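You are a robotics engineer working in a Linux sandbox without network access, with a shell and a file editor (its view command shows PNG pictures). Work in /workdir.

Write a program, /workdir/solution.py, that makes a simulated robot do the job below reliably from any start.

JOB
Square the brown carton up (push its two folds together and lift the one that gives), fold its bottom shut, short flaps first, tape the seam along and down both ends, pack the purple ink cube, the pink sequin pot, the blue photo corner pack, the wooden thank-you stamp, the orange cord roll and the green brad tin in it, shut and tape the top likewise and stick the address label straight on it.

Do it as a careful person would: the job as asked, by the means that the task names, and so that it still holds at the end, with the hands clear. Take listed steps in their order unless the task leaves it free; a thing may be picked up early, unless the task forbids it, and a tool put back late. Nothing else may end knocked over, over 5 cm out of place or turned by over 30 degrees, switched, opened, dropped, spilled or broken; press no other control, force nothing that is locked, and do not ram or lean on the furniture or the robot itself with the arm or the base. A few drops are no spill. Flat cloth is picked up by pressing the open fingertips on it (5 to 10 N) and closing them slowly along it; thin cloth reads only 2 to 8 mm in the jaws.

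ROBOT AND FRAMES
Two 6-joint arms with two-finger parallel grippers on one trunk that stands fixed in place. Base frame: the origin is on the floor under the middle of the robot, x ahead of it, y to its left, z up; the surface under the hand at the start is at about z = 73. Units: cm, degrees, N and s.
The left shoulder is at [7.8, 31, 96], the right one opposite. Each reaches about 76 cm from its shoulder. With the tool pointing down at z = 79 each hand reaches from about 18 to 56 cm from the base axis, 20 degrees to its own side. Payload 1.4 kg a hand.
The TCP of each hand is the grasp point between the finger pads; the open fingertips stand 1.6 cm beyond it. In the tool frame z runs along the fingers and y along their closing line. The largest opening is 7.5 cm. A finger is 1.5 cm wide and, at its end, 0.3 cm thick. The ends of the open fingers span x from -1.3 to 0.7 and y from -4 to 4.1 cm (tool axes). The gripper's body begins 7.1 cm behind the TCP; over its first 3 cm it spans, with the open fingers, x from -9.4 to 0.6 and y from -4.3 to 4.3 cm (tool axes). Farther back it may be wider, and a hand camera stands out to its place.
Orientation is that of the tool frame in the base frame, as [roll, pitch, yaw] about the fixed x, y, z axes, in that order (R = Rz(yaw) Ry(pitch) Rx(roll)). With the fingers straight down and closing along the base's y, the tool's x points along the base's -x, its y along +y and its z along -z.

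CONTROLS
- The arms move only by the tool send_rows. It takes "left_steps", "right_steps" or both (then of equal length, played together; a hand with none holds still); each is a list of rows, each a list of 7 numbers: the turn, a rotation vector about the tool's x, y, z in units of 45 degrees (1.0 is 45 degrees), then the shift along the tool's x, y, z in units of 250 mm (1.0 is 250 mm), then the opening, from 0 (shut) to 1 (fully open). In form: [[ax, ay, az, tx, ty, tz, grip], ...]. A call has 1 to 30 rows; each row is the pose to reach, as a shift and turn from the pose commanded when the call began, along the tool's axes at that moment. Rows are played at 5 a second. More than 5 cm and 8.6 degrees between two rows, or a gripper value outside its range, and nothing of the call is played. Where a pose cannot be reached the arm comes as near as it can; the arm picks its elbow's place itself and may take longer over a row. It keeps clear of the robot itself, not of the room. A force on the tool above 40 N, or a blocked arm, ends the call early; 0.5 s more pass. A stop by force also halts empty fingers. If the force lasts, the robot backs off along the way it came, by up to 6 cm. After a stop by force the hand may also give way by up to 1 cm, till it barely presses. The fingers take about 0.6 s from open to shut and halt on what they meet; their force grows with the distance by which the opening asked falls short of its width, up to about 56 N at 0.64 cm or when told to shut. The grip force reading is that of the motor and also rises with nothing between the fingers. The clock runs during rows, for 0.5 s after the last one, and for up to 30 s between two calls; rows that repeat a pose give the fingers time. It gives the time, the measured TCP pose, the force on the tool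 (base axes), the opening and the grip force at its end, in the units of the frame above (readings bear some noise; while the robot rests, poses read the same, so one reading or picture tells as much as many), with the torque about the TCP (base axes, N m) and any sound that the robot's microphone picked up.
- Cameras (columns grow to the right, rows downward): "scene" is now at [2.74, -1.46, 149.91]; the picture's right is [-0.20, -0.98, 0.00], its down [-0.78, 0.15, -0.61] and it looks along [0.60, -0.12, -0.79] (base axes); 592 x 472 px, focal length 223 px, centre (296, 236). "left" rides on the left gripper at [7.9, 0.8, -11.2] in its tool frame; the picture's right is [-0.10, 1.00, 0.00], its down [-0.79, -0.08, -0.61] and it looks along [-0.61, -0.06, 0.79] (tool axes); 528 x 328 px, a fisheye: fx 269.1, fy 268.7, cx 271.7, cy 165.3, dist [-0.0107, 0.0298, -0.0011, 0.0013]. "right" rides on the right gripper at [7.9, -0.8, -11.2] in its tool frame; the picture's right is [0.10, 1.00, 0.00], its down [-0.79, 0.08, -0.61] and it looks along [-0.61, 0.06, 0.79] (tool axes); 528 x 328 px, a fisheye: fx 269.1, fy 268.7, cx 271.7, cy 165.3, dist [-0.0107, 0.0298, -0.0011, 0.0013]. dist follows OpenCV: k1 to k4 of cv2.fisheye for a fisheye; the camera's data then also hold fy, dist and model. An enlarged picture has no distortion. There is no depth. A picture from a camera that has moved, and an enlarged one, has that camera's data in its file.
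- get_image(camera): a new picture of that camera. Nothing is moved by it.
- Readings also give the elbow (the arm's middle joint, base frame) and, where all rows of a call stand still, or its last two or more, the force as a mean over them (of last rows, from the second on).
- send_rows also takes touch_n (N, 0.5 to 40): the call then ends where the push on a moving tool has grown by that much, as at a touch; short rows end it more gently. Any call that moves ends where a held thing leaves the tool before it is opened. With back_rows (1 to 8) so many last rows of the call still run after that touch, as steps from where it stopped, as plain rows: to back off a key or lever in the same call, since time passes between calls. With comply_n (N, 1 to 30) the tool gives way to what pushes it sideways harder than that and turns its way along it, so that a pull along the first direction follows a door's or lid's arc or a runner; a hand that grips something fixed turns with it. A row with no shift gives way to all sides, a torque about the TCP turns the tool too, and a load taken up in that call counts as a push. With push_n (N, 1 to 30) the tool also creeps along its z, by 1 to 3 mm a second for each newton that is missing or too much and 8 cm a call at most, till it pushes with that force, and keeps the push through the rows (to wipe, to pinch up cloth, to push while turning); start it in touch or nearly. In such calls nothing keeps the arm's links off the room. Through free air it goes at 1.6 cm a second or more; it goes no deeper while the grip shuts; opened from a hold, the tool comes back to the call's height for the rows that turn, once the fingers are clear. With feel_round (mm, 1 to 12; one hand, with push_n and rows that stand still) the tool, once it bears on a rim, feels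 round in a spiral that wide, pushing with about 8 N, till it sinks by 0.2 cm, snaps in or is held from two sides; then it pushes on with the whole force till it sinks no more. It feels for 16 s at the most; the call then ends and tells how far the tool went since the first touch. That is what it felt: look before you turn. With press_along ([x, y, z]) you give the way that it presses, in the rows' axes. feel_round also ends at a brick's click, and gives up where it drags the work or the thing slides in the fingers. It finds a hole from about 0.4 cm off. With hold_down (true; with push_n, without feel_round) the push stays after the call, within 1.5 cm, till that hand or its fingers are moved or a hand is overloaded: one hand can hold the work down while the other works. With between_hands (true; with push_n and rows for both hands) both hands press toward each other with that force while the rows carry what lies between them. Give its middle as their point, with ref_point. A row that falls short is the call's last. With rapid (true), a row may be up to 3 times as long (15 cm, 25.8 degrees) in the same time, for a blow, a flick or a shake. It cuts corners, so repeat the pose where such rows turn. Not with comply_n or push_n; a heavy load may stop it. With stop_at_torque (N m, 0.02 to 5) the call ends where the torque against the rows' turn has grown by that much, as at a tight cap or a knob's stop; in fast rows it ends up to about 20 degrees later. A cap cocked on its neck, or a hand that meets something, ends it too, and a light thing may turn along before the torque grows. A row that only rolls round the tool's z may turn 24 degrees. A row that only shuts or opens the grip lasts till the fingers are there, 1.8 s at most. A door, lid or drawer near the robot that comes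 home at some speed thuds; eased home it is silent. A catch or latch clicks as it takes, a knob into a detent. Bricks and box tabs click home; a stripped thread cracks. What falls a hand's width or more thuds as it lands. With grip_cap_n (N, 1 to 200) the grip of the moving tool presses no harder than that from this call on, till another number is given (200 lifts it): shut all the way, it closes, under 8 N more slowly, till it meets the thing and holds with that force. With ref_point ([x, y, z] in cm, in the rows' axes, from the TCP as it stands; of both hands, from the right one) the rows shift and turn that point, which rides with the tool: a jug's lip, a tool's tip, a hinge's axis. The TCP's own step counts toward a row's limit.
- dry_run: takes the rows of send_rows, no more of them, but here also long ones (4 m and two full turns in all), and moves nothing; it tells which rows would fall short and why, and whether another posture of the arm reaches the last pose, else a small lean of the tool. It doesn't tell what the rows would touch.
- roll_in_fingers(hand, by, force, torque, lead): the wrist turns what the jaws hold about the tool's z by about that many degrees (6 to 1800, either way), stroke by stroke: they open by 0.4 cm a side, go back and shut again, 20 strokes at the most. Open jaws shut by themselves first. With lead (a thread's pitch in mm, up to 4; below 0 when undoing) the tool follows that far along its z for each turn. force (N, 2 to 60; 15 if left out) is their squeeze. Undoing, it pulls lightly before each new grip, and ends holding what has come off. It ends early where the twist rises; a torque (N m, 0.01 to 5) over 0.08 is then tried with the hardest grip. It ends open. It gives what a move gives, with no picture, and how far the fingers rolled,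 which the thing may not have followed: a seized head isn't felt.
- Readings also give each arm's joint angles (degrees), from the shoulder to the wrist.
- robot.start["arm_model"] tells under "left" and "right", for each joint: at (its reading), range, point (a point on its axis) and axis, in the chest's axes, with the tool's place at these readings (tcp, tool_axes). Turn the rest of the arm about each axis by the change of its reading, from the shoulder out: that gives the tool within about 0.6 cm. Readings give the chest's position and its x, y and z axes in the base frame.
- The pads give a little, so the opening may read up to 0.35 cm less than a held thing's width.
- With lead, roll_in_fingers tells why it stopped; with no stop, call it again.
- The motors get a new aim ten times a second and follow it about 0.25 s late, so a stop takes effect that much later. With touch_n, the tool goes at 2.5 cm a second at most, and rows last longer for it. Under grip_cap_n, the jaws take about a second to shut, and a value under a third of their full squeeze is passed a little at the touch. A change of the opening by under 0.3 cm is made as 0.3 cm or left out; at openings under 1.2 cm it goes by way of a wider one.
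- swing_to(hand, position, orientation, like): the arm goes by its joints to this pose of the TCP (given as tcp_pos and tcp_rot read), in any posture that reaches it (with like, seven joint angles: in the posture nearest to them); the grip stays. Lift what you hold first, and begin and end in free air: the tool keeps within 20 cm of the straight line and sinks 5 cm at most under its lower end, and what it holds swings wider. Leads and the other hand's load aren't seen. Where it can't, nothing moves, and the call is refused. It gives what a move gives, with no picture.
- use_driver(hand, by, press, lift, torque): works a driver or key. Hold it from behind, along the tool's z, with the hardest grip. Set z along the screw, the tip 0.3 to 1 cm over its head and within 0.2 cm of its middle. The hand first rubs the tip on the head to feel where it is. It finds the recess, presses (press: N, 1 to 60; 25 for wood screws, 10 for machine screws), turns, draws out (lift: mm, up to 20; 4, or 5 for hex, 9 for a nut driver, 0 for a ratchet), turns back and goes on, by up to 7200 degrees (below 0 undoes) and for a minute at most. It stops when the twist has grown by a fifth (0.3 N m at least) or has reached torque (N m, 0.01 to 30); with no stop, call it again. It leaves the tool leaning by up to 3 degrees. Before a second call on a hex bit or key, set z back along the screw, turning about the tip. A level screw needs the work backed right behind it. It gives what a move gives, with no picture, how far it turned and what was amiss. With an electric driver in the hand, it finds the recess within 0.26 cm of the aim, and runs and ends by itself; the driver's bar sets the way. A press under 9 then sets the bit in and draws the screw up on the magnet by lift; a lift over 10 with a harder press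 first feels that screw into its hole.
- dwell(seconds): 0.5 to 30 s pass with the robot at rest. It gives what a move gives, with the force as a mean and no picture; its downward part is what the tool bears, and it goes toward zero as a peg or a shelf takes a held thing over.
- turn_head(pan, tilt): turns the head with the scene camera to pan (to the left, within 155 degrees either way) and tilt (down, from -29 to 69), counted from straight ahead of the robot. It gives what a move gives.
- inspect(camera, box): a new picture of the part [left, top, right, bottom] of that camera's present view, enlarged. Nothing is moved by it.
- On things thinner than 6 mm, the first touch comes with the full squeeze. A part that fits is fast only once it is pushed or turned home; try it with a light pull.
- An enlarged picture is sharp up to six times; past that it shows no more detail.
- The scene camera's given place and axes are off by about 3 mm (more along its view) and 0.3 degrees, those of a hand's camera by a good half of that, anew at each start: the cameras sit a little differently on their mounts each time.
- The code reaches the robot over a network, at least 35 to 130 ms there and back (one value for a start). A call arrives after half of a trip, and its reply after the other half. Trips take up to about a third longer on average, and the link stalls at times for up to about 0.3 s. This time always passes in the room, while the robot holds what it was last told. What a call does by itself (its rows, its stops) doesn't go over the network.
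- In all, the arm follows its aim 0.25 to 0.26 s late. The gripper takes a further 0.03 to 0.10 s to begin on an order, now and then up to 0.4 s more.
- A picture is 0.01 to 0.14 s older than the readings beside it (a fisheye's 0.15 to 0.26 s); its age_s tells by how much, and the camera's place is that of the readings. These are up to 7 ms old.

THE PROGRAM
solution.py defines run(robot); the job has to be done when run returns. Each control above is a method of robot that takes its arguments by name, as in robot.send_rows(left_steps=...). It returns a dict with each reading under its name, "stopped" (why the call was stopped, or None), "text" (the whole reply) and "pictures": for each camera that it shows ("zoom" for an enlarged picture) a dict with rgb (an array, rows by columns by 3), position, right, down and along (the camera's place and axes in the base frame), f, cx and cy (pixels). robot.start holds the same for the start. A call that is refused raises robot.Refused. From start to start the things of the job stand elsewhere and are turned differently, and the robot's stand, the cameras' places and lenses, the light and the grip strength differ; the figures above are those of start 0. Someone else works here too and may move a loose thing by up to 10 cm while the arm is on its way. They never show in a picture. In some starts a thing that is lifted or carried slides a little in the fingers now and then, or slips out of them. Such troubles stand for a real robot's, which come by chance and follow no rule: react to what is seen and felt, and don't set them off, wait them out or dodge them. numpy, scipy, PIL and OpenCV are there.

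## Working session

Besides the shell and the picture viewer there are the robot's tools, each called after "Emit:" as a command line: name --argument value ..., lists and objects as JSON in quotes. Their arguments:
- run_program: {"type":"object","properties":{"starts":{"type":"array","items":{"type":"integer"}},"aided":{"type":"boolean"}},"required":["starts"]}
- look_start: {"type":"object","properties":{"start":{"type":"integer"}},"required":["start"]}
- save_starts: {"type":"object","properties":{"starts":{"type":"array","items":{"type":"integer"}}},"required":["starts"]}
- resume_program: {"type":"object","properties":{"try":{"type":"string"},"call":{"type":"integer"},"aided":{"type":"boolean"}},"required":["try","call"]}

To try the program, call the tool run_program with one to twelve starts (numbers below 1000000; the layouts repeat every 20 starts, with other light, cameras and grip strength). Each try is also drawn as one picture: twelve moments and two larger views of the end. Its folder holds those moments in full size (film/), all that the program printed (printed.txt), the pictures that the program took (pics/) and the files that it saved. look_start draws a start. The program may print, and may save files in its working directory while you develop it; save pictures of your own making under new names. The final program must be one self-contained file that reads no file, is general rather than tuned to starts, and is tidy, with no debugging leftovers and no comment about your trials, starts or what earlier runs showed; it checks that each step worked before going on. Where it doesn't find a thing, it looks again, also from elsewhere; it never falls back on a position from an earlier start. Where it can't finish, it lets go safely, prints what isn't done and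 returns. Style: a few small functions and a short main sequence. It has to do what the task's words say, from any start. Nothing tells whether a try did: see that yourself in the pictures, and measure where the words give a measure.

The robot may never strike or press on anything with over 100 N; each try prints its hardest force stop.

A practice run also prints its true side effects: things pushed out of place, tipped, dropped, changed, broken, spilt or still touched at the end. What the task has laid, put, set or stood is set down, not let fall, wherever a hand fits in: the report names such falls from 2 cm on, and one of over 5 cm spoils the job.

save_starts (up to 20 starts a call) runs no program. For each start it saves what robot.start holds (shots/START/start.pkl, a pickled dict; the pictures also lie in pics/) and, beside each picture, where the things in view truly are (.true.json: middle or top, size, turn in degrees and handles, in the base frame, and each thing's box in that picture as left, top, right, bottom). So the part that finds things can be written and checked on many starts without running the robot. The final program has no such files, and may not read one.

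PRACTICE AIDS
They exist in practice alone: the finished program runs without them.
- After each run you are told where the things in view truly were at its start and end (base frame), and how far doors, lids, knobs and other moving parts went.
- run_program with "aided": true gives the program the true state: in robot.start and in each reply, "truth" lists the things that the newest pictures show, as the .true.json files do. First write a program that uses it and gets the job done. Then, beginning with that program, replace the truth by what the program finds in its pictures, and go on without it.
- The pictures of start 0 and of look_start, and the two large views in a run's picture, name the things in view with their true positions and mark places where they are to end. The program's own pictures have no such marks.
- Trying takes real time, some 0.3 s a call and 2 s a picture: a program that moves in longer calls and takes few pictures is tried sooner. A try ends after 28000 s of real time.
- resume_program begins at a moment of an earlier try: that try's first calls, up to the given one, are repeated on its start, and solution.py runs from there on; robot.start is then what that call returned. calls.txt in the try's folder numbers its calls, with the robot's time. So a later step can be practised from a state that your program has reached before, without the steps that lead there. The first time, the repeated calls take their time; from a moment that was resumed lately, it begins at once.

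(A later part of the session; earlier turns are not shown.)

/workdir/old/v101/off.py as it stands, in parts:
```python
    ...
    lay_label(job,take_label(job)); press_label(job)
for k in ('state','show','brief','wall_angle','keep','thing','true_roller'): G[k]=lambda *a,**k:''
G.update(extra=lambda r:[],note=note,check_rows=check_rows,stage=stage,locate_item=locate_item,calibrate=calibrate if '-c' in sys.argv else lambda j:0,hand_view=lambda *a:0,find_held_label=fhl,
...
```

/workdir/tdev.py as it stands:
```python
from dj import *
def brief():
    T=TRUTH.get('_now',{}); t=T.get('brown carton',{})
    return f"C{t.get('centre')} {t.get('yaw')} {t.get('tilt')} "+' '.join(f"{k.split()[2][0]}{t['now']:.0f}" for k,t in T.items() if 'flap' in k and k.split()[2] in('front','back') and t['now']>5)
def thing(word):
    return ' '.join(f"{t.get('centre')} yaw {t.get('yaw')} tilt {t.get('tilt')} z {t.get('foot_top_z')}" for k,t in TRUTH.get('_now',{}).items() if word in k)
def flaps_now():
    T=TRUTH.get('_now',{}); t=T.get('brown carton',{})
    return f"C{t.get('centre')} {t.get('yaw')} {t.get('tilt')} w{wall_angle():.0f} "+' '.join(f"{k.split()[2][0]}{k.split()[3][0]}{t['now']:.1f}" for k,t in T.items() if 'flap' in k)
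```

Emit:
run_program --starts '[40,42,37,23]' --aided true

```text
start 40: the program ran to its end; ended at 2317 s after 1226 calls; force stops 0; side effects: none; picture: runs/107_start40/film.png
truly, at the start (base frame, cm): brown carton middle [55.8, -20.5, 73.2], turned -85.0 degrees; purple ink cube middle [56.6, 5.8, 74.6], turned 105.0 degrees; brown carton inside top [51.3, -20.8, 80.8], turned -85.0 degrees; pink sequin pot middle [54.1, 13.0, 74.8], turned 110.0 degrees; blue photo corner pack middle [51.7, 20.2, 74.7], turned 106.0 degrees; wooden thank-you stamp middle [49.4, 3.4, 74.7], turned 111.0 degrees; orange cord roll middle [46.9, 10.5, 74.9], turned 107.0 degrees; green brad tin middle [44.5, 17.7, 74.5], turned 112.0 degrees; address label middle [68.8, 4.6, 80.5], turned -105.0 degrees; window handle middle [49.4, 47.9, 110.7], turned to 0.0 degrees (shut 0.0, open 90.0); brown carton left bottom flap middle [47.0, -17.7, 73.8], turned to 0.0 degrees (shut 90.0, open 0.0); brown carton front bottom flap middle [46.9, -21.2, 73.2], turned to 0.0 degrees (shut 90.0, open 0.0); brown carton left wall middle [55.5, -17.0, 73.8], turned to 2.0 degrees (shut 90.0, open 0.0); brown carton back bottom flap middle [48.2, -36.1, 74.1], turned to 0.0 degrees (shut 90.0, open 0.0); brown carton back wall middle [57.1, -35.4, 74.1], turned to 178.0 degrees (shut 90.0, open 0.0); brown carton left top flap middle [64.0, -16.2, 73.8], turned to 0.0 degrees (shut 90.0, open 0.0)
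truly, at the end (base frame, cm): brown carton middle [54.6, -12.8, 78.2], turned -53.0 degrees; purple ink cube middle [49.0, -8.9, 74.9], turned 43.0 degrees; brown carton inside top [48.4, -17.4, 73.8], turned -53.0 degrees; pink sequin pot middle [51.6, -23.5, 75.1], turned 60.0 degrees; blue photo corner pack middle [45.0, -14.8, 75.0], turned -52.0 degrees; wooden thank-you stamp middle [54.6, -18.5, 75.0], turned -53.0 degrees; orange cord roll middle [51.3, -13.6, 74.9], turned 109.0 degrees; green brad tin middle [48.2, -19.0, 74.5], turned -170.0 degrees; address label middle [68.8, 4.6, 80.5], turned -105.0 degrees; window handle middle [49.4, 47.9, 110.7], turned to 0.0 degrees (shut 0.0, open 90.0)
truly, parts that move: window handle turns from 0 (shut) to 90 (open) degrees: 0 at the start, 0 to 0 on the way, 0 at the end; brown carton left bottom flap turns from 90 (shut) to 0 (open) degrees: 0 at the start, 0 to 144 on the way, 89.7 at the end; brown carton front bottom flap turns from 90 (shut) to 0 (open) degrees: 0 at the start, 0 to 90.4 on the way, 90 at the end; brown carton left wall turns from 90 (shut) to 0 (open) degrees: 2 at the start, 2 to 135 on the way, 87.4 at the end; brown carton back bottom flap turns from 90 (shut) to 0 (open) degrees: 0 at the start, -8.1 to 90.3 on the way, 90 at the end; brown carton back wall turns from 90 (shut) to 0 (open) degrees: 178 at the start, 45 to 178 on the way, 92.6 at the end; brown carton left top flap turns from 90 (shut) to 0 (open) degrees: 0 at the start, -0.5 to 146.5 on the way, 90 at the end; brown carton front top flap turns from 90 (shut) to 0 (open) degrees: 0 at the start, -1.1 to 90.3 on the way, 90.3 at the end
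A setback in hold_and_tape: the tape gun was stopped or lost
A setback in hold_and_tape: the tape gun was stopped or lost
Stopped, because the tape gun is not in view. Not done: shut and tape the top; stick the label on; put the tape gun back
calls 1226 wall 3858 cpu 79

start 42: the program ran to its end; ended at 1659 s after 784 calls; force stops 0; side effects: none; picture: runs/107_start42/film.png
truly, at the start (base frame, cm): purple ink cube middle [50.5, 7.2, 74.6], turned 68.0 degrees; brown carton inside top [49.8, -14.4, 80.8], turned -98.0 degrees; pink sequin pot middle [52.9, 14.4, 74.8], turned 73.0 degrees; blue photo corner pack middle [55.3, 21.6, 74.7], turned 69.0 degrees; wooden thank-you stamp middle [43.3, 9.6, 74.7], turned 74.0 degrees; orange cord roll middle [45.7, 16.8, 74.9], turned 70.0 degrees; green brad tin middle [48.1, 24.0, 74.5], turned 75.0 degrees; address label middle [69.0, 6.4, 80.5], turned -96.0 degrees; brown carton front bottom flap middle [45.5, -13.7, 73.2], turned to 0.0 degrees (shut 90.0, open 0.0); brown carton left bottom flap middle [46.3, -10.3, 73.8], turned to 0.0 degrees (shut 90.0, open 0.0); brown carton back bottom flap middle [43.3, -28.6, 74.1], turned to 0.0 degrees (shut 90.0, open 0.0); supplies tray middle [49.3, 15.6, 73.5], turned 72.0 degrees; brown carton left wall middle [54.8, -11.5, 73.8], turned to 2.0 degrees (shut 90.0, open 0.0); brown carton back wall middle [52.1, -29.8, 74.1], turned to 178.0 degrees (shut 90.0, open 0.0); brown carton left top flap middle [63.2, -12.7, 73.8], turned to 0.0 degrees (shut 90.0, open 0.0); brown carton front top flap middle [63.0, -16.3, 73.2], turned to 0.0 degrees (shut 90.0, open 0.0)
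truly, at the end (base frame, cm): brown carton middle [54.3, -15.5, 78.2], turned -55.0 degrees; purple ink cube middle [48.2, -11.5, 74.9], turned 42.0 degrees; brown carton inside top [48.1, -19.9, 73.8], turned -55.0 degrees; pink sequin pot middle [50.9, -26.3, 75.1], turned 51.0 degrees; blue photo corner pack middle [44.4, -18.0, 75.0], turned -58.0 degrees; wooden thank-you stamp middle [54.0, -21.7, 75.0], turned 119.0 degrees; orange cord roll middle [51.2, -16.2, 74.9], turned -107.0 degrees; green brad tin middle [48.0, -22.2, 74.4], turned -10.0 degrees; address label middle [45.4, -22.6, 83.5], turned -144.0 degrees; brown carton back wall middle [42.2, -24.9, 78.2], turned to 92.5 degrees (shut 90.0, open 0.0); supplies tray middle [49.8, 16.4, 73.5], turned 73.0 degrees; brown carton back top flap middle [45.3, -22.7, 83.3], turned to 90.2 degrees (shut 90.0, open 0.0)
truly, parts that move: brown carton front bottom flap turns from 90 (shut) to 0 (open) degrees: 0 at the start, -1.2 to 90.3 on the way, 90 at the end; brown carton left bottom flap turns from 90 (shut) to 0 (open) degrees: 0 at the start, 0 to 144.5 on the way, 89.7 at the end; brown carton back bottom flap turns from 90 (shut) to 0 (open) degrees: 0 at the start, -12.5 to 90.3 on the way, 90 at the end; brown carton left wall turns from 90 (shut) to 0 (open) degrees: 2 at the start, 2 to 135 on the way, 87.5 at the end; brown carton back wall turns from 90 (shut) to 0 (open) degrees: 178 at the start, 45 to 178 on the way, 92.5 at the end; brown carton left top flap turns from 90 (shut) to 0 (open) degrees: 0 at the start, -1.9 to 146.7 on the way, 89.9 at the end; brown carton front top flap turns from 90 (shut) to 0 (open) degrees: 0 at the start, -1.4 to 90.3 on the way, 90.2 at the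 end; window handle turns from 0 (shut) to 90 (open) degrees: 0 at the start, 0 to 0 on the way, 0 at the end
The carton is packed, taped and labelled.
calls 784 wall 2602 cpu 59

start 37: the program ran to its end; ended at 1560 s after 716 calls; force stops 0; side effects: none; picture: runs/107_start37/film.png
truly, at the start (base frame, cm): brown carton middle [35.0, -24.9, 73.2], turned -107.0 degrees; purple ink cube middle [29.6, 1.9, 74.6], turned 64.0 degrees; brown carton inside top [30.8, -23.6, 80.8], turned -107.0 degrees; pink sequin pot middle [32.4, 8.9, 74.8], turned 69.0 degrees; blue photo corner pack middle [35.3, 16.0, 74.7], turned 65.0 degrees; wooden thank-you stamp middle [22.5, 4.8, 74.7], turned 70.0 degrees; orange cord roll middle [25.4, 11.8, 74.9], turned 66.0 degrees; green brad tin middle [28.3, 18.9, 74.5], turned 71.0 degrees; address label middle [46.5, 9.2, 80.5], turned -98.0 degrees; supplies tray middle [28.9, 10.4, 73.5], turned 68.0 degrees; brown carton left bottom flap middle [27.9, -19.1, 73.8], turned to 0.0 degrees (shut 90.0, open 0.0); brown carton front bottom flap middle [26.5, -22.3, 73.2], turned to 0.0 degrees (shut 90.0, open 0.0); brown carton left wall middle [36.1, -21.6, 73.8], turned to 2.0 degrees (shut 90.0, open 0.0); label feeder middle [49.1, 8.9, 76.7], turned -98.0 degrees; brown carton left top flap middle [44.2, -24.1, 73.8], turned to 0.0 degrees (shut 90.0, open 0.0); brown carton front top flap middle [43.5, -27.5, 73.2], turned to 0.0 degrees (shut 90.0, open 0.0)
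truly, at the end (base frame, cm): brown carton middle [48.5, -14.5, 78.2], turned -54.0 degrees; purple ink cube middle [43.0, -11.1, 74.9], turned -141.0 degrees; brown carton inside top [42.3, -19.0, 73.8], turned -54.0 degrees; pink sequin pot middle [45.2, -25.6, 75.1], turned 88.0 degrees; wooden thank-you stamp middle [48.4, -20.1, 75.0], turned 126.0 degrees; orange cord roll middle [45.0, -16.1, 74.9], turned -57.0 degrees; green brad tin middle [42.3, -21.0, 74.4], turned 145.0 degrees; address label middle [39.4, -21.5, 83.5], turned -144.0 degrees; supplies tray middle [29.1, 10.1, 73.5], turned 67.0 degrees; teal tape gun middle [37.8, -60.5, 75.9], turned -3.0 degrees; brown carton back wall middle [36.5, -24.1, 78.2], turned to 92.5 degrees (shut 90.0, open 0.0); brown carton back top flap middle [39.6, -21.9, 83.3], turned to 90.1 degrees (shut 90.0, open 0.0); brown carton right top flap middle [46.7, -25.3, 82.9], turned to 89.9 degrees (shut 90.0, open 0.0); label feeder middle [49.1, 8.9, 76.7], turned -98.0 degrees
truly, parts that move: brown carton left bottom flap turns from 90 (shut) to 0 (open) degrees: 0 at the start, 0 to 146.8 on the way, 89.7 at the end; brown carton front bottom flap turns from 90 (shut) to 0 (open) degrees: 0 at the start, 0 to 90.4 on the way, 90 at the end; brown carton left wall turns from 90 (shut) to 0 (open) degrees: 2 at the start, 2 to 135 on the way, 87.4 at the end; brown carton left top flap turns from 90 (shut) to 0 (open) degrees: 0 at the start, -0.2 to 146.4 on the way, 89.9 at the end; brown carton front top flap turns from 90 (shut) to 0 (open) degrees: 0 at the start, -0.8 to 90.3 on the way, 90.2 at the end; brown carton back bottom flap turns from 90 (shut) to 0 (open) degrees: 0 at the start, -10.4 to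 90.3 on the way, 90 at the end; brown carton back wall turns from 90 (shut) to 0 (open) degrees: 178 at the start, 45 to 178 on the way, 92.5 at the end; brown carton back top flap turns from 90 (shut) to 0 (open) degrees: 0 at the start, -1.9 to 90.4 on the way, 90.1 at the end
The carton is packed, taped and labelled.
calls 716 wall 2493 cpu 52

start 23: the program ran to its end; ended at 1520 s after 706 calls; force stops 0; side effects: none; picture: runs/107_start23/film.png
truly, at the start (base frame, cm): brown carton middle [40.4, -26.4, 73.2], turned -75.0 degrees; purple ink cube middle [43.9, 1.3, 74.6], turned 89.0 degrees; brown carton inside top [36.1, -27.6, 80.8], turned -75.0 degrees; pink sequin pot middle [43.5, 8.9, 74.8], turned 94.0 degrees; blue photo corner pack middle [43.0, 16.5, 74.7], turned 90.0 degrees; wooden thank-you stamp middle [36.3, 0.9, 74.7], turned 95.0 degrees; orange cord roll middle [35.9, 8.5, 74.9], turned 91.0 degrees; green brad tin middle [35.4, 16.0, 74.5], turned 96.0 degrees; address label middle [56.6, 9.0, 80.5], turned -103.0 degrees; supplies tray middle [39.7, 8.7, 73.5], turned 93.0 degrees; brown carton left bottom flap middle [31.3, -25.2, 73.8], turned to 0.0 degrees (shut 90.0, open 0.0); brown carton front bottom flap middle [31.8, -28.7, 73.2], turned to 0.0 degrees (shut 90.0, open 0.0); brown carton left wall middle [39.5, -23.0, 73.8], turned to 2.0 degrees (shut 90.0, open 0.0); brown carton left top flap middle [47.7, -20.8, 73.8], turned to 0.0 degrees (shut 90.0, open 0.0); brown carton front top flap middle [49.0, -24.1, 73.2], turned to 0.0 degrees (shut 90.0, open 0.0); brown carton back bottom flap middle [35.7, -43.2, 74.1], turned to 0.0 degrees (shut 90.0, open 0.0)
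truly, at the end (base frame, cm): purple ink cube middle [41.6, -5.5, 75.8], turned -53.0 degrees; pink sequin pot middle [45.0, -20.8, 75.3], turned 148.0 degrees; blue photo corner pack middle [38.1, -11.4, 75.8], turned 129.0 degrees; wooden thank-you stamp middle [47.8, -14.5, 75.4], turned 128.0 degrees; orange cord roll middle [44.2, -10.5, 75.5], turned 83.0 degrees; green brad tin middle [41.5, -15.7, 74.9], turned 155.0 degrees; address label middle [39.2, -16.3, 84.0], turned -144.0 degrees; window handle middle [39.4, 47.9, 110.7], turned to 0.0 degrees (shut 0.0, open 90.0); supplies tray middle [40.6, 8.6, 73.5], turned 93.0 degrees; brown carton back wall middle [35.7, -18.9, 78.7], turned to 92.5 degrees (shut 90.0, open 0.0); brown carton back top flap middle [38.9, -16.9, 83.8], turned to 90.0 degrees (shut 90.0, open 0.0)
truly, parts that move: brown carton left bottom flap turns from 90 (shut) to 0 (open) degrees: 0 at the start, 0 to 146.9 on the way, 89.7 at the end; brown carton front bottom flap turns from 90 (shut) to 0 (open) degrees: 0 at the start, 0 to 90.4 on the way, 90 at the end; brown carton left wall turns from 90 (shut) to 0 (open) degrees: 2 at the start, 2 to 135 on the way, 87.5 at the end; brown carton left top flap turns from 90 (shut) to 0 (open) degrees: 0 at the start, -1 to 147.3 on the way, 89.8 at the end; brown carton front top flap turns from 90 (shut) to 0 (open) degrees: 0 at the start, -1.3 to 90.3 on the way, 90.2 at the end; brown carton back bottom flap turns from 90 (shut) to 0 (open) degrees: 0 at the start, -26 to 90.3 on the way, 89.7 at the end; window handle turns from 0 (shut) to 90 (open) degrees: 0 at the start, 0 to 0 on the way, 0 at the end; brown carton back wall turns from 90 (shut) to 0 (open) degrees: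 178 at the start, 45 to 178 on the way, 92.5 at the end
The carton is packed, taped and labelled.
calls 706 wall 2499 cpu 52
```

```bash
cd /workdir; sed -i "s/for k in ('state','show','brief'/for k in ('flaps_now','state','show','brief'/" off.py; grep "====\|SETBACK\|STOPPED\|SOUND\|REACH\|carton (\|tape seen\|\] gun \|roller seen" runs/107_start40/log.txt | cut -c1-190 | grep -v "==== pack\|changed by as much" | sed -n '1,140p'
```

```text
[0] ==== prepare wall 0 cpu 0
[6] carton (0, 0) [ 56.4 -20.5] 4.6 skew -0.1 fit [89.] moved [ 2.3 -3.5  4.6] err [ 0.6  0.  -0.4]
[6] ==== calibrate wall 16 cpu 1
[88] ==== move_gun wall 232 cpu 10
[93] gun 2.2 [-1.9  1.6 -0.1] [55.7, -63.5, 75.9] yaw 9.0 tilt 0 z [73.0, 78.9] [ 56.2 -63.5  73. ] 8.5
[103] carton (0, 0) [ 56.4 -20.5] 4.5 skew -3.2 fit [90.] moved [ 0.   0.  -0.1] err [ 0.6  0.  -0.5]
[103] ==== set_up wall 273 cpu 11
[103] ==== square_up wall 273 cpu 11
[106] carton (0, 0) [ 56.4 -20.5] 4.1 skew -0.2 fit [79.] moved [ 0.1 -0.1 -0.4] err [ 0.6 -0.  -0.9]
[114] carton (0, 0) [ 56.8 -28.3] 2.8 skew -0.6 fit [76.] moved [-0.2 -0.5 -1.8] err [ 0.6 -0.2 -0.2]
[117] carton (0, 0) [ 56.8 -28.1] 2.8 skew 1.9 fit [84.] moved [0.  0.2 0. ] err [ 0.6 -0.  -0.2]
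[158] carton (1, 0) [ 52.7 -20.8] 15.5 skew 3.3 fit [86. 54.] moved [ 1.7  1.7 15.5] err [ 0.5  0.6 -0.5]
[158] ==== stand_up wall 415 cpu 13
[162] STOPPED stopped in row 3 (left hand): the held thing left the tool; the commanded pose is now the measured one
[169] carton (2, 0) [ 44.8 -16.1] 10.0 skew -0.4 fit [86. 52.] moved [-0.6  0.4 -0.3] err [ 0.6  0.2 -0. ]
[169] ==== seal wall 456 cpu 14
[169] ==== fold_short_flaps wall 456 cpu 14
[180] REACH left 1 2 [43.9 -9.2 96.3] [ 43.  58.  24.  74.  71. -37.]
[181] REACH left 1 2 [44.1 -9.9 95.8] [ 43.  64.  13.  79.  72. -36.]
[182] REACH left 0 2 [44.1 -9.9 95.8] [ 43.  64.  13.  79.  72. -36.]
[200] carton (2, 180) [ 44.7 -15.8] 11.4 skew -2.2 fit [80. 74.] moved [-0.2  0.3  1.4] err [ 0.8 -0.2  0.4]
[200] ==== fold_long_flaps wall 576 cpu 15
[204] carton (2, 180) [ 44.5 -15.8] 10.3 skew -0.5 fit [77.] moved [-0.1 -0.  -1.1] err [ 0.6 -0.3 -0.7]
[230] carton (2, 280) [ 44.6 -15.5] 12.1 skew -3.2 fit [77. 48.] moved [-0.1  0.3  0.7] err [ 0.6 -0.1  0.1]
[230] ==== slide wall 690 cpu 17
[232] carton (2, 280) [ 44.6 -15.5] 12.0 skew -3.1 fit [75.] moved [ 0. -0. -0.] err [ 0.6 -0.1  0. ]
[239] carton (2, 280) [ 47.2 -19.4] 36.7 skew -2.8 fit [89. 89.] moved [ 0.1 -0.9 -0.3] err [ 0.6 -0.2  0.7]
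[240] ==== hold_and_tape wall 731 cpu 19
[246] carton (2, 280) [ 47.2 -19.4] 36.6 skew -2.9 fit [69.] moved [-0. -0. -0.] err [ 0.6 -0.2  0.6]
[260] ==== gun wall 773 cpu 20
[263] gun 2.2 [-0.1 -0.9  0.1] [43.4, -64.2, 75.9] yaw 27.0 tilt 0 z [73.0, 78.8] [ 43.6 -64.2  73. ] 26.5
[265] ==== tape wall 798 cpu 20
[269] roller seen [ -0.5 -14.8   1.8] true [ -0.2 -14.8   2.1]
[314] SOUND heard: snap
[319] SOUND heard: snap
[332] carton (2, 360) [ 48.4 -19.3] 41.5 skew -3.2 fit [76.] moved [1.2 0.  4.9] err [ 0.6 -0.1  0.5]
[333] tape seen [8.7 8.7 8.5 8.9 8.6 8.8 8.8 8.7 8.8 8.8 9.  8.7 8.7 8.8 8.9 8.8 9.  8.8 8.8 9.1 8.9 4.  4.3 4.3]
[333] ==== turn_over wall 1007 cpu 22
[333] ==== quarter_turn wall 1007 cpu 22
[354] carton (3, 0) [ 45.4 -16.2] 43.1 skew 2.5 fit [90. 51. 58.] moved [ 0.1 -0.1  1.1] err [ 0.5 -0.1  0.1]
[354] ==== quarter_turn wall 1078 cpu 24
[376] carton (4, 0) [ 46.5 -25. ] 7.0 skew 1.9 fit [83. 70.] moved [ 0.4 -0.   0. ] err [ 0.4 -0.1  0. ]
[393] carton (4, 0) [ 46.5 -25. ] 6.8 skew 2.3 fit [83.] moved [-0.   0.1 -0.2] err [ 0.4 -0.  -0.2]
[424] carton (4, 0) [ 47.7 -25.1] 9.7 skew 2.3 fit [82.] moved [ 1.2 -0.1  2.9] err [ 0.4 -0.3  0.7]
[431] carton (4, 0) [ 47.7 -25.1] 9.9 skew 2.3 fit [80.] moved [ 0.1 -0.   0.2] err [ 0.5 -0.3  0.9]
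[462] carton (4, 0) [ 47.7 -25. ] 9.7 skew 2.2 fit [81.] moved [-0.1  0.  -0.3] err [ 0.4 -0.3  0.7]
[479] carton (4, 0) [ 47.6 -25. ] 9.6 skew 2.5 fit [81.] moved [-0.1  0.1 -0.1] err [ 0.3 -0.2  0.6]
[496] carton (4, 0) [ 47.8 -25.1] 10.3 skew 2.4 fit [81.] moved [ 0.2 -0.2  0.7] err [ 0.5 -0.2  1.3]
[518] STOPPED stopped in row 4 (left hand): the held thing left the tool; the commanded pose is now the measured one
[540] carton (4, 0) [ 47.8 -25.1] 10.4 skew 2.3 fit [83.] moved [-0.  0.  0.] err [ 0.5 -0.2  1.4]
[560] carton (4, 0) [ 47.8 -25.1] 10.1 skew 2.5 fit [83.] moved [ 0.  -0.  -0.2] err [ 0.5 -0.3  1.1]
[560] ==== seal wall 1838 cpu 46
[560] ==== slide wall 1838 cpu 46
[563] carton (4, 0) [ 47.9 -25.3] 10.1 skew 1.7 fit [63.] moved [ 0.2 -0.2 -0.1] err [ 0.7 -0.4  1.1]
[570] carton (4, 0) [ 45.7 -16.8] 10.5 skew 2.5 fit [79. 79.] moved [-2.1  8.3  0.4] err [ 0.7 -0.2  0.5]
[570] ==== fold_short_flaps wall 1874 cpu 48
[601] carton (4, 180) [ 45.4 -16.8] 9.3 skew 2.7 fit [74. 63.] moved [-0.3  0.1 -1.2] err [ 0.6 -0.1  0.3]
[601] ==== fold_long_flaps wall 1984 cpu 50
[605] carton (4, 180) [ 45.4 -16.8] 9.1 skew 2.9 fit [75.] moved [-0.  -0.  -0.2] err [ 0.5 -0.1  0.1]
[632] carton (4, 280) [ 45.4 -16.7] 9.2 skew 2.1 fit [78. 56.] moved [ 0.   0.1 -0.1] err [ 0.5 -0.1  0.2]
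[632] ==== slide wall 2097 cpu 52
[634] carton (4, 280) [ 45.4 -16.7] 9.3 skew 2.3 fit [76.] moved [-0.  -0.   0.1] err [ 0.5 -0.1  0.3]
[641] carton (4, 280) [ 47.5 -20.2] 37.0 skew 2.9 fit [85. 86.] moved [ 2.  -3.5 27.8] err [ 0.5 -0.2  1. ]
[642] ==== hold_and_tape wall 2136 cpu 54
[647] carton (4, 280) [ 47.4 -20.2] 37.0 skew 2.6 fit [64.] moved [-0.  0.  0.] err [ 0.5 -0.2  1. ]
[660] ==== gun wall 2176 cpu 55
[666] gun 2.2 [-2.1  2.   0.1] [44.7, -63.5, 75.9] yaw 24.0 tilt 0 z [73.0, 78.8] [ 44.8 -63.6  73. ] 24.0
[668] ==== tape wall 2208 cpu 55
[672] roller seen [  0.1 -14.8   1.9] true [  0.2 -14.8   2.2]
[724] SOUND heard: snap
[737] carton (4, 360) [ 47.5 -20.2] 37.4 skew 3.7 fit [74.] moved [ 0.  -0.1  0.4] err [ 0.5 -0.1  0.4]
[738] tape seen [8.4 8.3 8.3 8.4 8.4 8.3 8.5 8.4 8.5 8.5 8.5 8.6 8.6 8.5 8.6 8.7 8.5 8.6 8.5 8.6 8.6 1.6 1.7 1.9]
[739] ==== hold_and_tape wall 2466 cpu 58
[744] carton (4, 360) [ 47.4 -20.2] 37.3 skew 2.7 fit [65.] moved [-0.1 -0.  -0.1] err [ 0.4 -0.1  0.3]
[759] ==== gun wall 2508 cpu 59
[765] gun 2.2 [-2.3  3.2  0.2] [44.5, -63.8, 75.9] yaw 24.0 tilt 0 z [73.0, 78.8] [ 44.7 -63.8  73. ] 24.5
[767] ==== tape wall 2541 cpu 59
[768] STOPPED stopped in row 4 (right hand): the held thing left the tool; the commanded pose is now the measured one
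[772] SETBACK the tape gun was stopped or lost
[777] carton (4, 360) [ 48.2 -21.1] 37.1 skew 3.2 fit [73.] moved [ 0.7 -0.9 -0.3] err [ 0.4 -0.1  0.1]
[783] gun 2.2 [-3.2  2.5  2.8] [43.5, -66.5, 76.1] yaw 31.0 tilt 6 z [72.6, 79.7] [ 43.8 -66.9  73. ] 30.0
[792] ==== hold_and_tape wall 2617 cpu 61
[799] carton (4, 360) [ 46.6 -22.2] 40.7 skew -0.3 fit [60.] moved [-1.6 -1.1  3.6] err [-1.2 -1.2  3.7]
[813] ==== gun wall 2647 cpu 62
[816] gun 2.2 [-0.5 -1.7  0.8] [43.9, -64.2, 75.9] yaw 25.0 tilt 0 z [73.0, 78.8] [ 44.  -64.1  73. ] 24.5
[818] ==== tape wall 2664 cpu 62
[822] roller seen [ -0.4 -14.8   1.9] true [ -0.1 -13.7   2.1]
[876] SOUND heard: snap
[889] carton (4, 360) [ 48.7 -18. ] 37.1 skew 3.0 fit [74.] moved [ 0.4  3.1 -0. ] err [ 0.4 -0.1  0.1]
[890] tape seen [8.6 8.4 8.6 8.4 8.4 8.4 8.5 8.6 8.4 8.7 8.7 8.6 8.6 8.7 8.6 8.6 8.6 8.6 8.6 8.7 8.8 2.  2.2 2.3]
[891] ==== hold_and_tape wall 2863 cpu 64
[898] carton (4, 360) [ 48.7 -18.1] 37.0 skew 2.1 fit [68.] moved [ 0.  -0.1 -0.1] err [ 0.4 -0.2 -0. ]
[912] ==== gun wall 2900 cpu 65
[915] gun 2.2 [-1.3  0.  -0.3] [44.3, -63.9, 75.9] yaw 24.0 tilt 0 z [73.0, 78.8] [ 44.5 -63.8  73. ] 24.5
[917] ==== tape wall 2925 cpu 66
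[921] roller seen [  0.5 -14.6   2.1] true [  1.2 -14.7   2.3]
[973] SOUND heard: snap
[986] carton (4, 360) [ 48.7 -17.8] 37.0 skew 3.2 fit [74.] moved [-0.   0.2 -0.1] err [ 0.5 -0.2 -0. ]
[987] tape seen [8.6 8.5 8.5 8.4 8.4 8.4 8.4 8.5 8.4 8.6 8.6 8.5 8.6 8.6 8.6 8.6 8.6 8.6 8.6 8.6 8.7 1.9 2.1 2.2]
[988] ==== hold_and_tape wall 3166 cpu 68
[995] carton (4, 360) [ 48.6 -17.8] 36.9 skew 2.7 fit [68.] moved [-0.  -0.1 -0.1] err [ 0.4 -0.2 -0.1]
[1009] ==== gun wall 3205 cpu 69
[1012] gun 2.2 [ 0.9 -2.   0.9] [44.2, -63.7, 75.9] yaw 23.0 tilt 0 z [73.0, 78.8] [ 44.4 -63.8  73. ] 24.0
[1014] ==== tape wall 3232 cpu 70
[1018] roller seen [ -0.7 -14.9   1.6] true [ -0.5 -14.9   2. ]
[1073] SOUND heard: snap
[1086] carton (4, 360) [ 48.9 -17.8] 37.3 skew 3.4 fit [72.] moved [ 0.2 -0.   0.3] err [ 0.5 -0.2  0.3]
[1087] tape seen [8.6 8.5 8.5 8.6 8.4 8.5 8.4 8.5 8.5 8.5 8.7 8.7 8.5 8.6 8.6 8.5 8.5 8.6 8.7 8.6 8.6 2.1 2.3 2.4]
[1088] ==== hold_and_tape wall 3488 cpu 72
[1095] carton (4, 360) [ 48.9 -17.9] 37.3 skew 3.1 fit [69.] moved [ 0.1 -0.1  0. ] err [ 0.6 -0.3  0.3]
[1109] ==== gun wall 3529 cpu 74
[1112] gun 2.2 [-0.8  0.5 -0.2] [44.3, -63.9, 75.9] yaw 25.0 tilt 0 z [73.0, 78.8] [ 44.5 -64.   73. ] 25.0
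[1114] ==== tape wall 3553 cpu 74
[1118] roller seen [ -0.6 -14.9   1.7] true [ -0.3 -14.7   2.1]
[1170] SOUND heard: snap
[1183] carton (4, 360) [ 48.8 -17.5] 36.9 skew 3.3 fit [74.] moved [-0.1  0.3 -0.3] err [ 0.5 -0.2 -0.1]
[1184] tape seen [8.7 8.5 8.5 8.6 8.6 8.5 8.4 8.4 8.6 8.7 8.6 8.6 8.6 8.7 8.7 8.6 8.5 8.5 8.6 8.6 8.8 2.  2.2 2.4]
[1185] ==== hold_and_tape wall 3769 cpu 76
[1192] carton (4, 360) [ 48.8 -17.5] 37.0 skew 2.8 fit [69.] moved [ 0.  -0.   0.1] err [ 0.5 -0.2  0. ]
[1207] ==== gun wall 3796 cpu 78
[1211] gun 2.2 [-1.3  2.8  0.4] [44.5, -63.6, 75.9] yaw 24.0 tilt 0 z [73.0, 78.8] [ 44.6 -63.6  73. ] 24.5
[1213] ==== tape wall 3815 cpu 78
[1214] SOUND heard: thud
[1214] STOPPED stopped in row 28 (right hand): the held thing left the tool; the commanded pose is now the measured one
[1217] SETBACK the tape gun was stopped or lost
[1222] carton (4, 360) [ 49.  -17.5] 36.9 skew 3.1 fit [74.] moved [ 0.2 -0.  -0.1] err [ 0.5 -0.1 -0.1]
```

View /workdir/runs/107_start40/film.png

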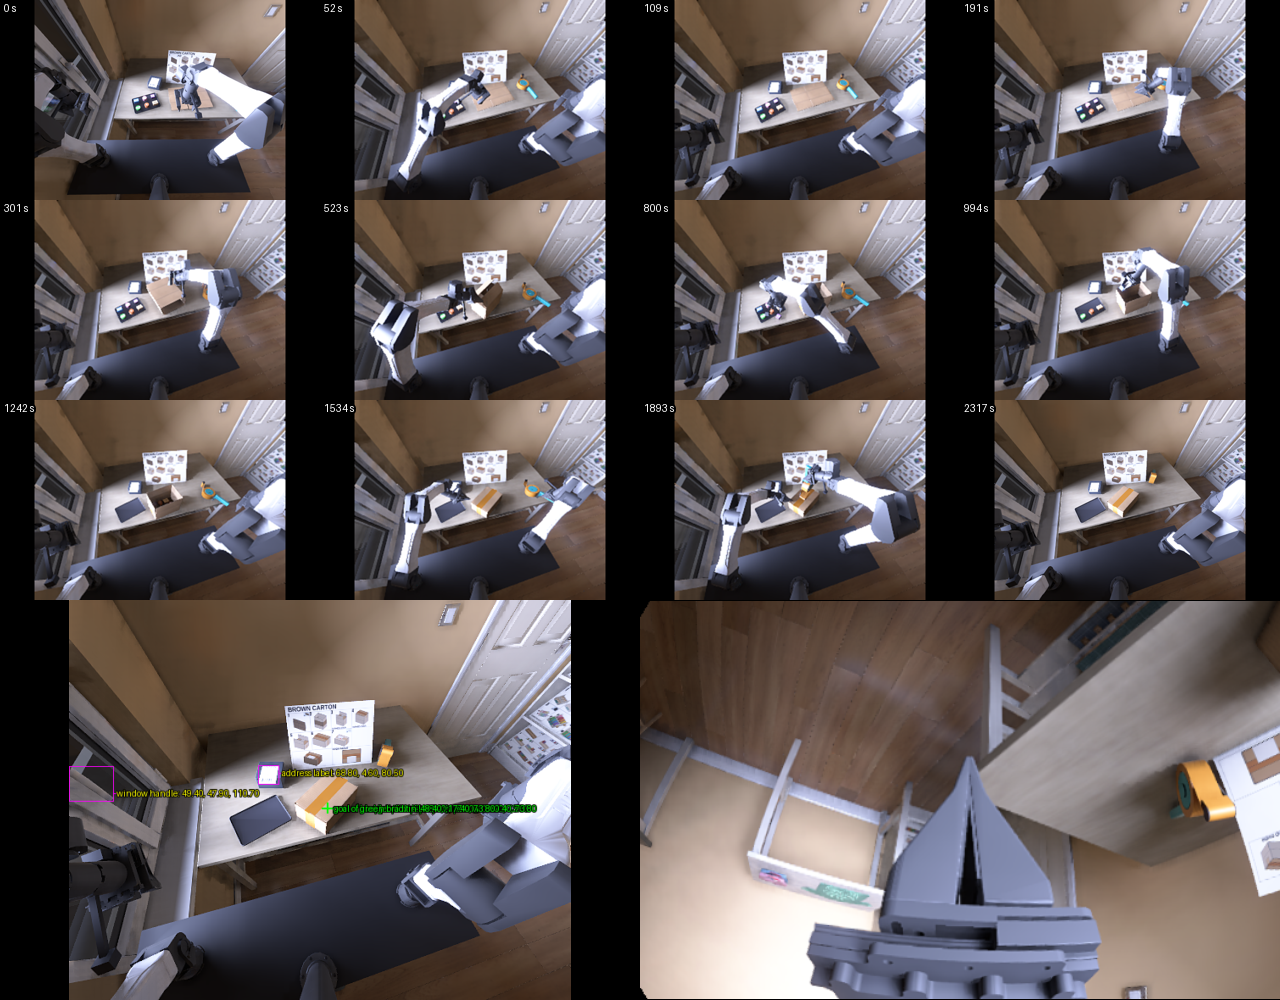

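```bash
cd /workdir && ls && wc -l core.py aid.py cam.py see.py box.py job.py tape.py items.py label.py cal.py main.py dj.py tdev.py t4.py && cat mk.sh && cat main.py && cat t4.py
```

```text
aid.py
b1.py
b2.py
b3.py
b4.py
box.py
c1.py
c2.py
c3.py
cal.py
cam.py
core.py
dj.py
ed.py
g1.py
g2.py
h4.py
items.py
job.py
k1.py
k2.py
k3.py
k4.py
k5.py
k6.py
k7.py
k8.py
k9.py
label.py
last.sh
lb1.py
main.py
mk.sh
mont.py
off.py
offplan.py
old
pics
pk1.py
q1.py
q2.py
q3.py
rooms
runs
s2.py
see.py
shots
solution.py
start0
t0.py
t1.py
t2.py
t3.py
t4.py
t5.py
t6.py
t7.py
tape.py
tdev.py
v2.py
v3.py
v4.py
v5.py
v6.py
v7.py
v8.py
   324 core.py
    58 aid.py
    51 cam.py
   149 see.py
   194 box.py
   367 job.py
   259 tape.py
   208 items.py
   106 label.py
   107 cal.py
   134 main.py
    29 dj.py
     9 tdev.py
     9 t4.py
  2004 total
#!/bin/bash
cat core.py aid.py cam.py see.py box.py job.py tape.py items.py label.py cal.py main.py dj.py tdev.py "$@" | grep -v '^from \(base\|dev\|col\|core\|aid\|cam\|see\|job\|box\|tape\|items\|label\|cal\|main\|tdev\|dj\) import' > /workdir/solution.py; cd /workdir; python3 -c "import solution"
from cal import *


# ---------------------------------------------------------------- the job

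def let_go(job):
    """Ease the hands off what they touch, put the gun down and park them."""
    arms = job.arms
    for hand in HANDS:
        p, axes = arms.pose(hand)
        grip = arms.grip[hand] if arms.load[hand] else max(arms.grip[hand], .3)
        if np.linalg.norm(p - forward(hand, PARK[hand])[0]) > 3:
            arms.play({hand: [(p, axes, grip)] * 3 + [(p - 2 * axes @ Z + 2 * Z, axes), (p - 3 * axes @ Z + 5 * Z, axes)]}, 1.5)
    job.park("left")
    if not job.room.gun_there:
        lay_gun(job, job.gun_stand)
    job.park("right")


def attempt(job, step, *arguments):
    """Do a step and park the hands; whether it went through."""
    stage(step.__name__)
    try:
        step(job, *arguments)
        job.park()
        return True
    except Failed as failure:
        print(f"A setback in {step.__name__}: {failure}")
        note("SETBACK", failure)
        let_go(job)
        return False


def change(job, step, goal, *others, within=np.inf):
    """Repeat a step until the carton is seen to be as its goal."""
    job.tries = 0
    while job.carton.progress < goal.progress or job.carton.off(goal) > within + 1.5 * job.tries:
        if job.tries == 5:
            raise Failed(f"{step.__name__} does not work")
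        before = job.carton
        attempt(job, step, goal)
        job.locate(goal, before, *others)
        job.tries += 1


def prepare(job):
    job.look_round()
    stage("calibrate")
    calibrate(job)
    stage("move_gun")
    job.gun_stand = find_stand(job)
    move_gun(job, job.gun_stand)
    job.locate(job.carton)


def set_up(job):
    change(job, square_up, job.lying_place())
    change(job, stand_up, job.middle_place(BOTTOM_UP))


def hold_and_tape(job):
    hold_seam(job)
    stage("gun")
    if not take_gun(job, WORKING_GRIP):
        raise Failed("the tape gun does not come into the hand")
    stage("tape")
    tape_seam(job)
    lay_gun(job, job.gun_stand)


def bring(job, place, within):
    change(job, slide, place.folded(job.carton.flaps), within=within)


def seal(job):
    """Shut the carton's upper end, short flaps first, and tape it."""
    stance, job.first_end = job.carton.stance, 0
    for step, flaps in ((fold_short_flaps, HALF_SHUT), (fold_long_flaps, AJAR)):
        bring(job, job.middle_place(stance), 4)
        change(job, step, job.carton.folded(flaps))
    for _ in range(8):
        if job.carton.flaps == AJAR:
            bring(job, job.taping_place(stance), 3)
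        move_gun(job, job.gun_stand)
        done = attempt(job, hold_and_tape)
        job.locate(job.carton)
        if done and seam_is_taped(job):
            return
    raise Failed("the seam is not taped")


def turn_over(job):
    lying = job.beside_tray(*job.taping_place(BOTTOM_UP).at(0, 3, 0)[:2], 42, LYING_TAPED)
    change(job, quarter_turn, lying, Carton(*lying.foot[:2], lying.yaw, UPRIGHT))
    change(job, quarter_turn, job.packing_place())
    bring(job, job.packing_place(), 6)


def pack_all(job):
    items = ITEMS
    for slots in (SLOTS, [MIDDLE_SLOT] * 6):
        for item, slot in zip(items, slots):
            if not any(attempt(job, pack, item, slot) for _ in range(2)):
                raise Failed(f"the {item.name} is not packed")
        items = left_behind(job)
    if items:
        raise Failed(f"the {items[0].name} is not packed")
    job.arms.play({hand: [job.arms.aim[hand]] for hand in HANDS}, grip_cap_n=200)
    job.room.packed = True
    job.locate(job.carton)


def tidy_up(job):
    move_gun(job, job.gun_home)


STEPS = (("find the things", prepare), ("square the carton up", set_up), ("shut and tape the bottom", seal), ("turn the carton over", turn_over),
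         ("pack the items", pack_all), ("shut and tape the top", seal), ("stick the label on", stick_label), ("put the tape gun back", tidy_up))


def run(robot):
    job = Job(robot)
    watch(job)
    for i, (_, step) in enumerate(STEPS):
        try:
            stage(step.__name__)
            step(job)
        except Failed as failure:
            print(f"Stopped, because {failure}. Not done:", "; ".join(name for name, _ in STEPS[i:]))
            with contextlib.suppress(Failed, AttributeError):
                let_go(job)
                tidy_up(job)
            return
    print("The carton is packed, taped and labelled.")
from tdev import *
import traceback
_run=run
def run(robot):
    try: _run(robot)
    except Exception as e:
        note(traceback.format_exc()); print('CRASH',STAGE[0],CALLS[0],repr(e))
    pickle.dump(AIMS,open('aims.pkl','wb'))
    print('calls',CALLS[0],'wall',round(time.time()-T0),'cpu',round(time.process_time()))
```

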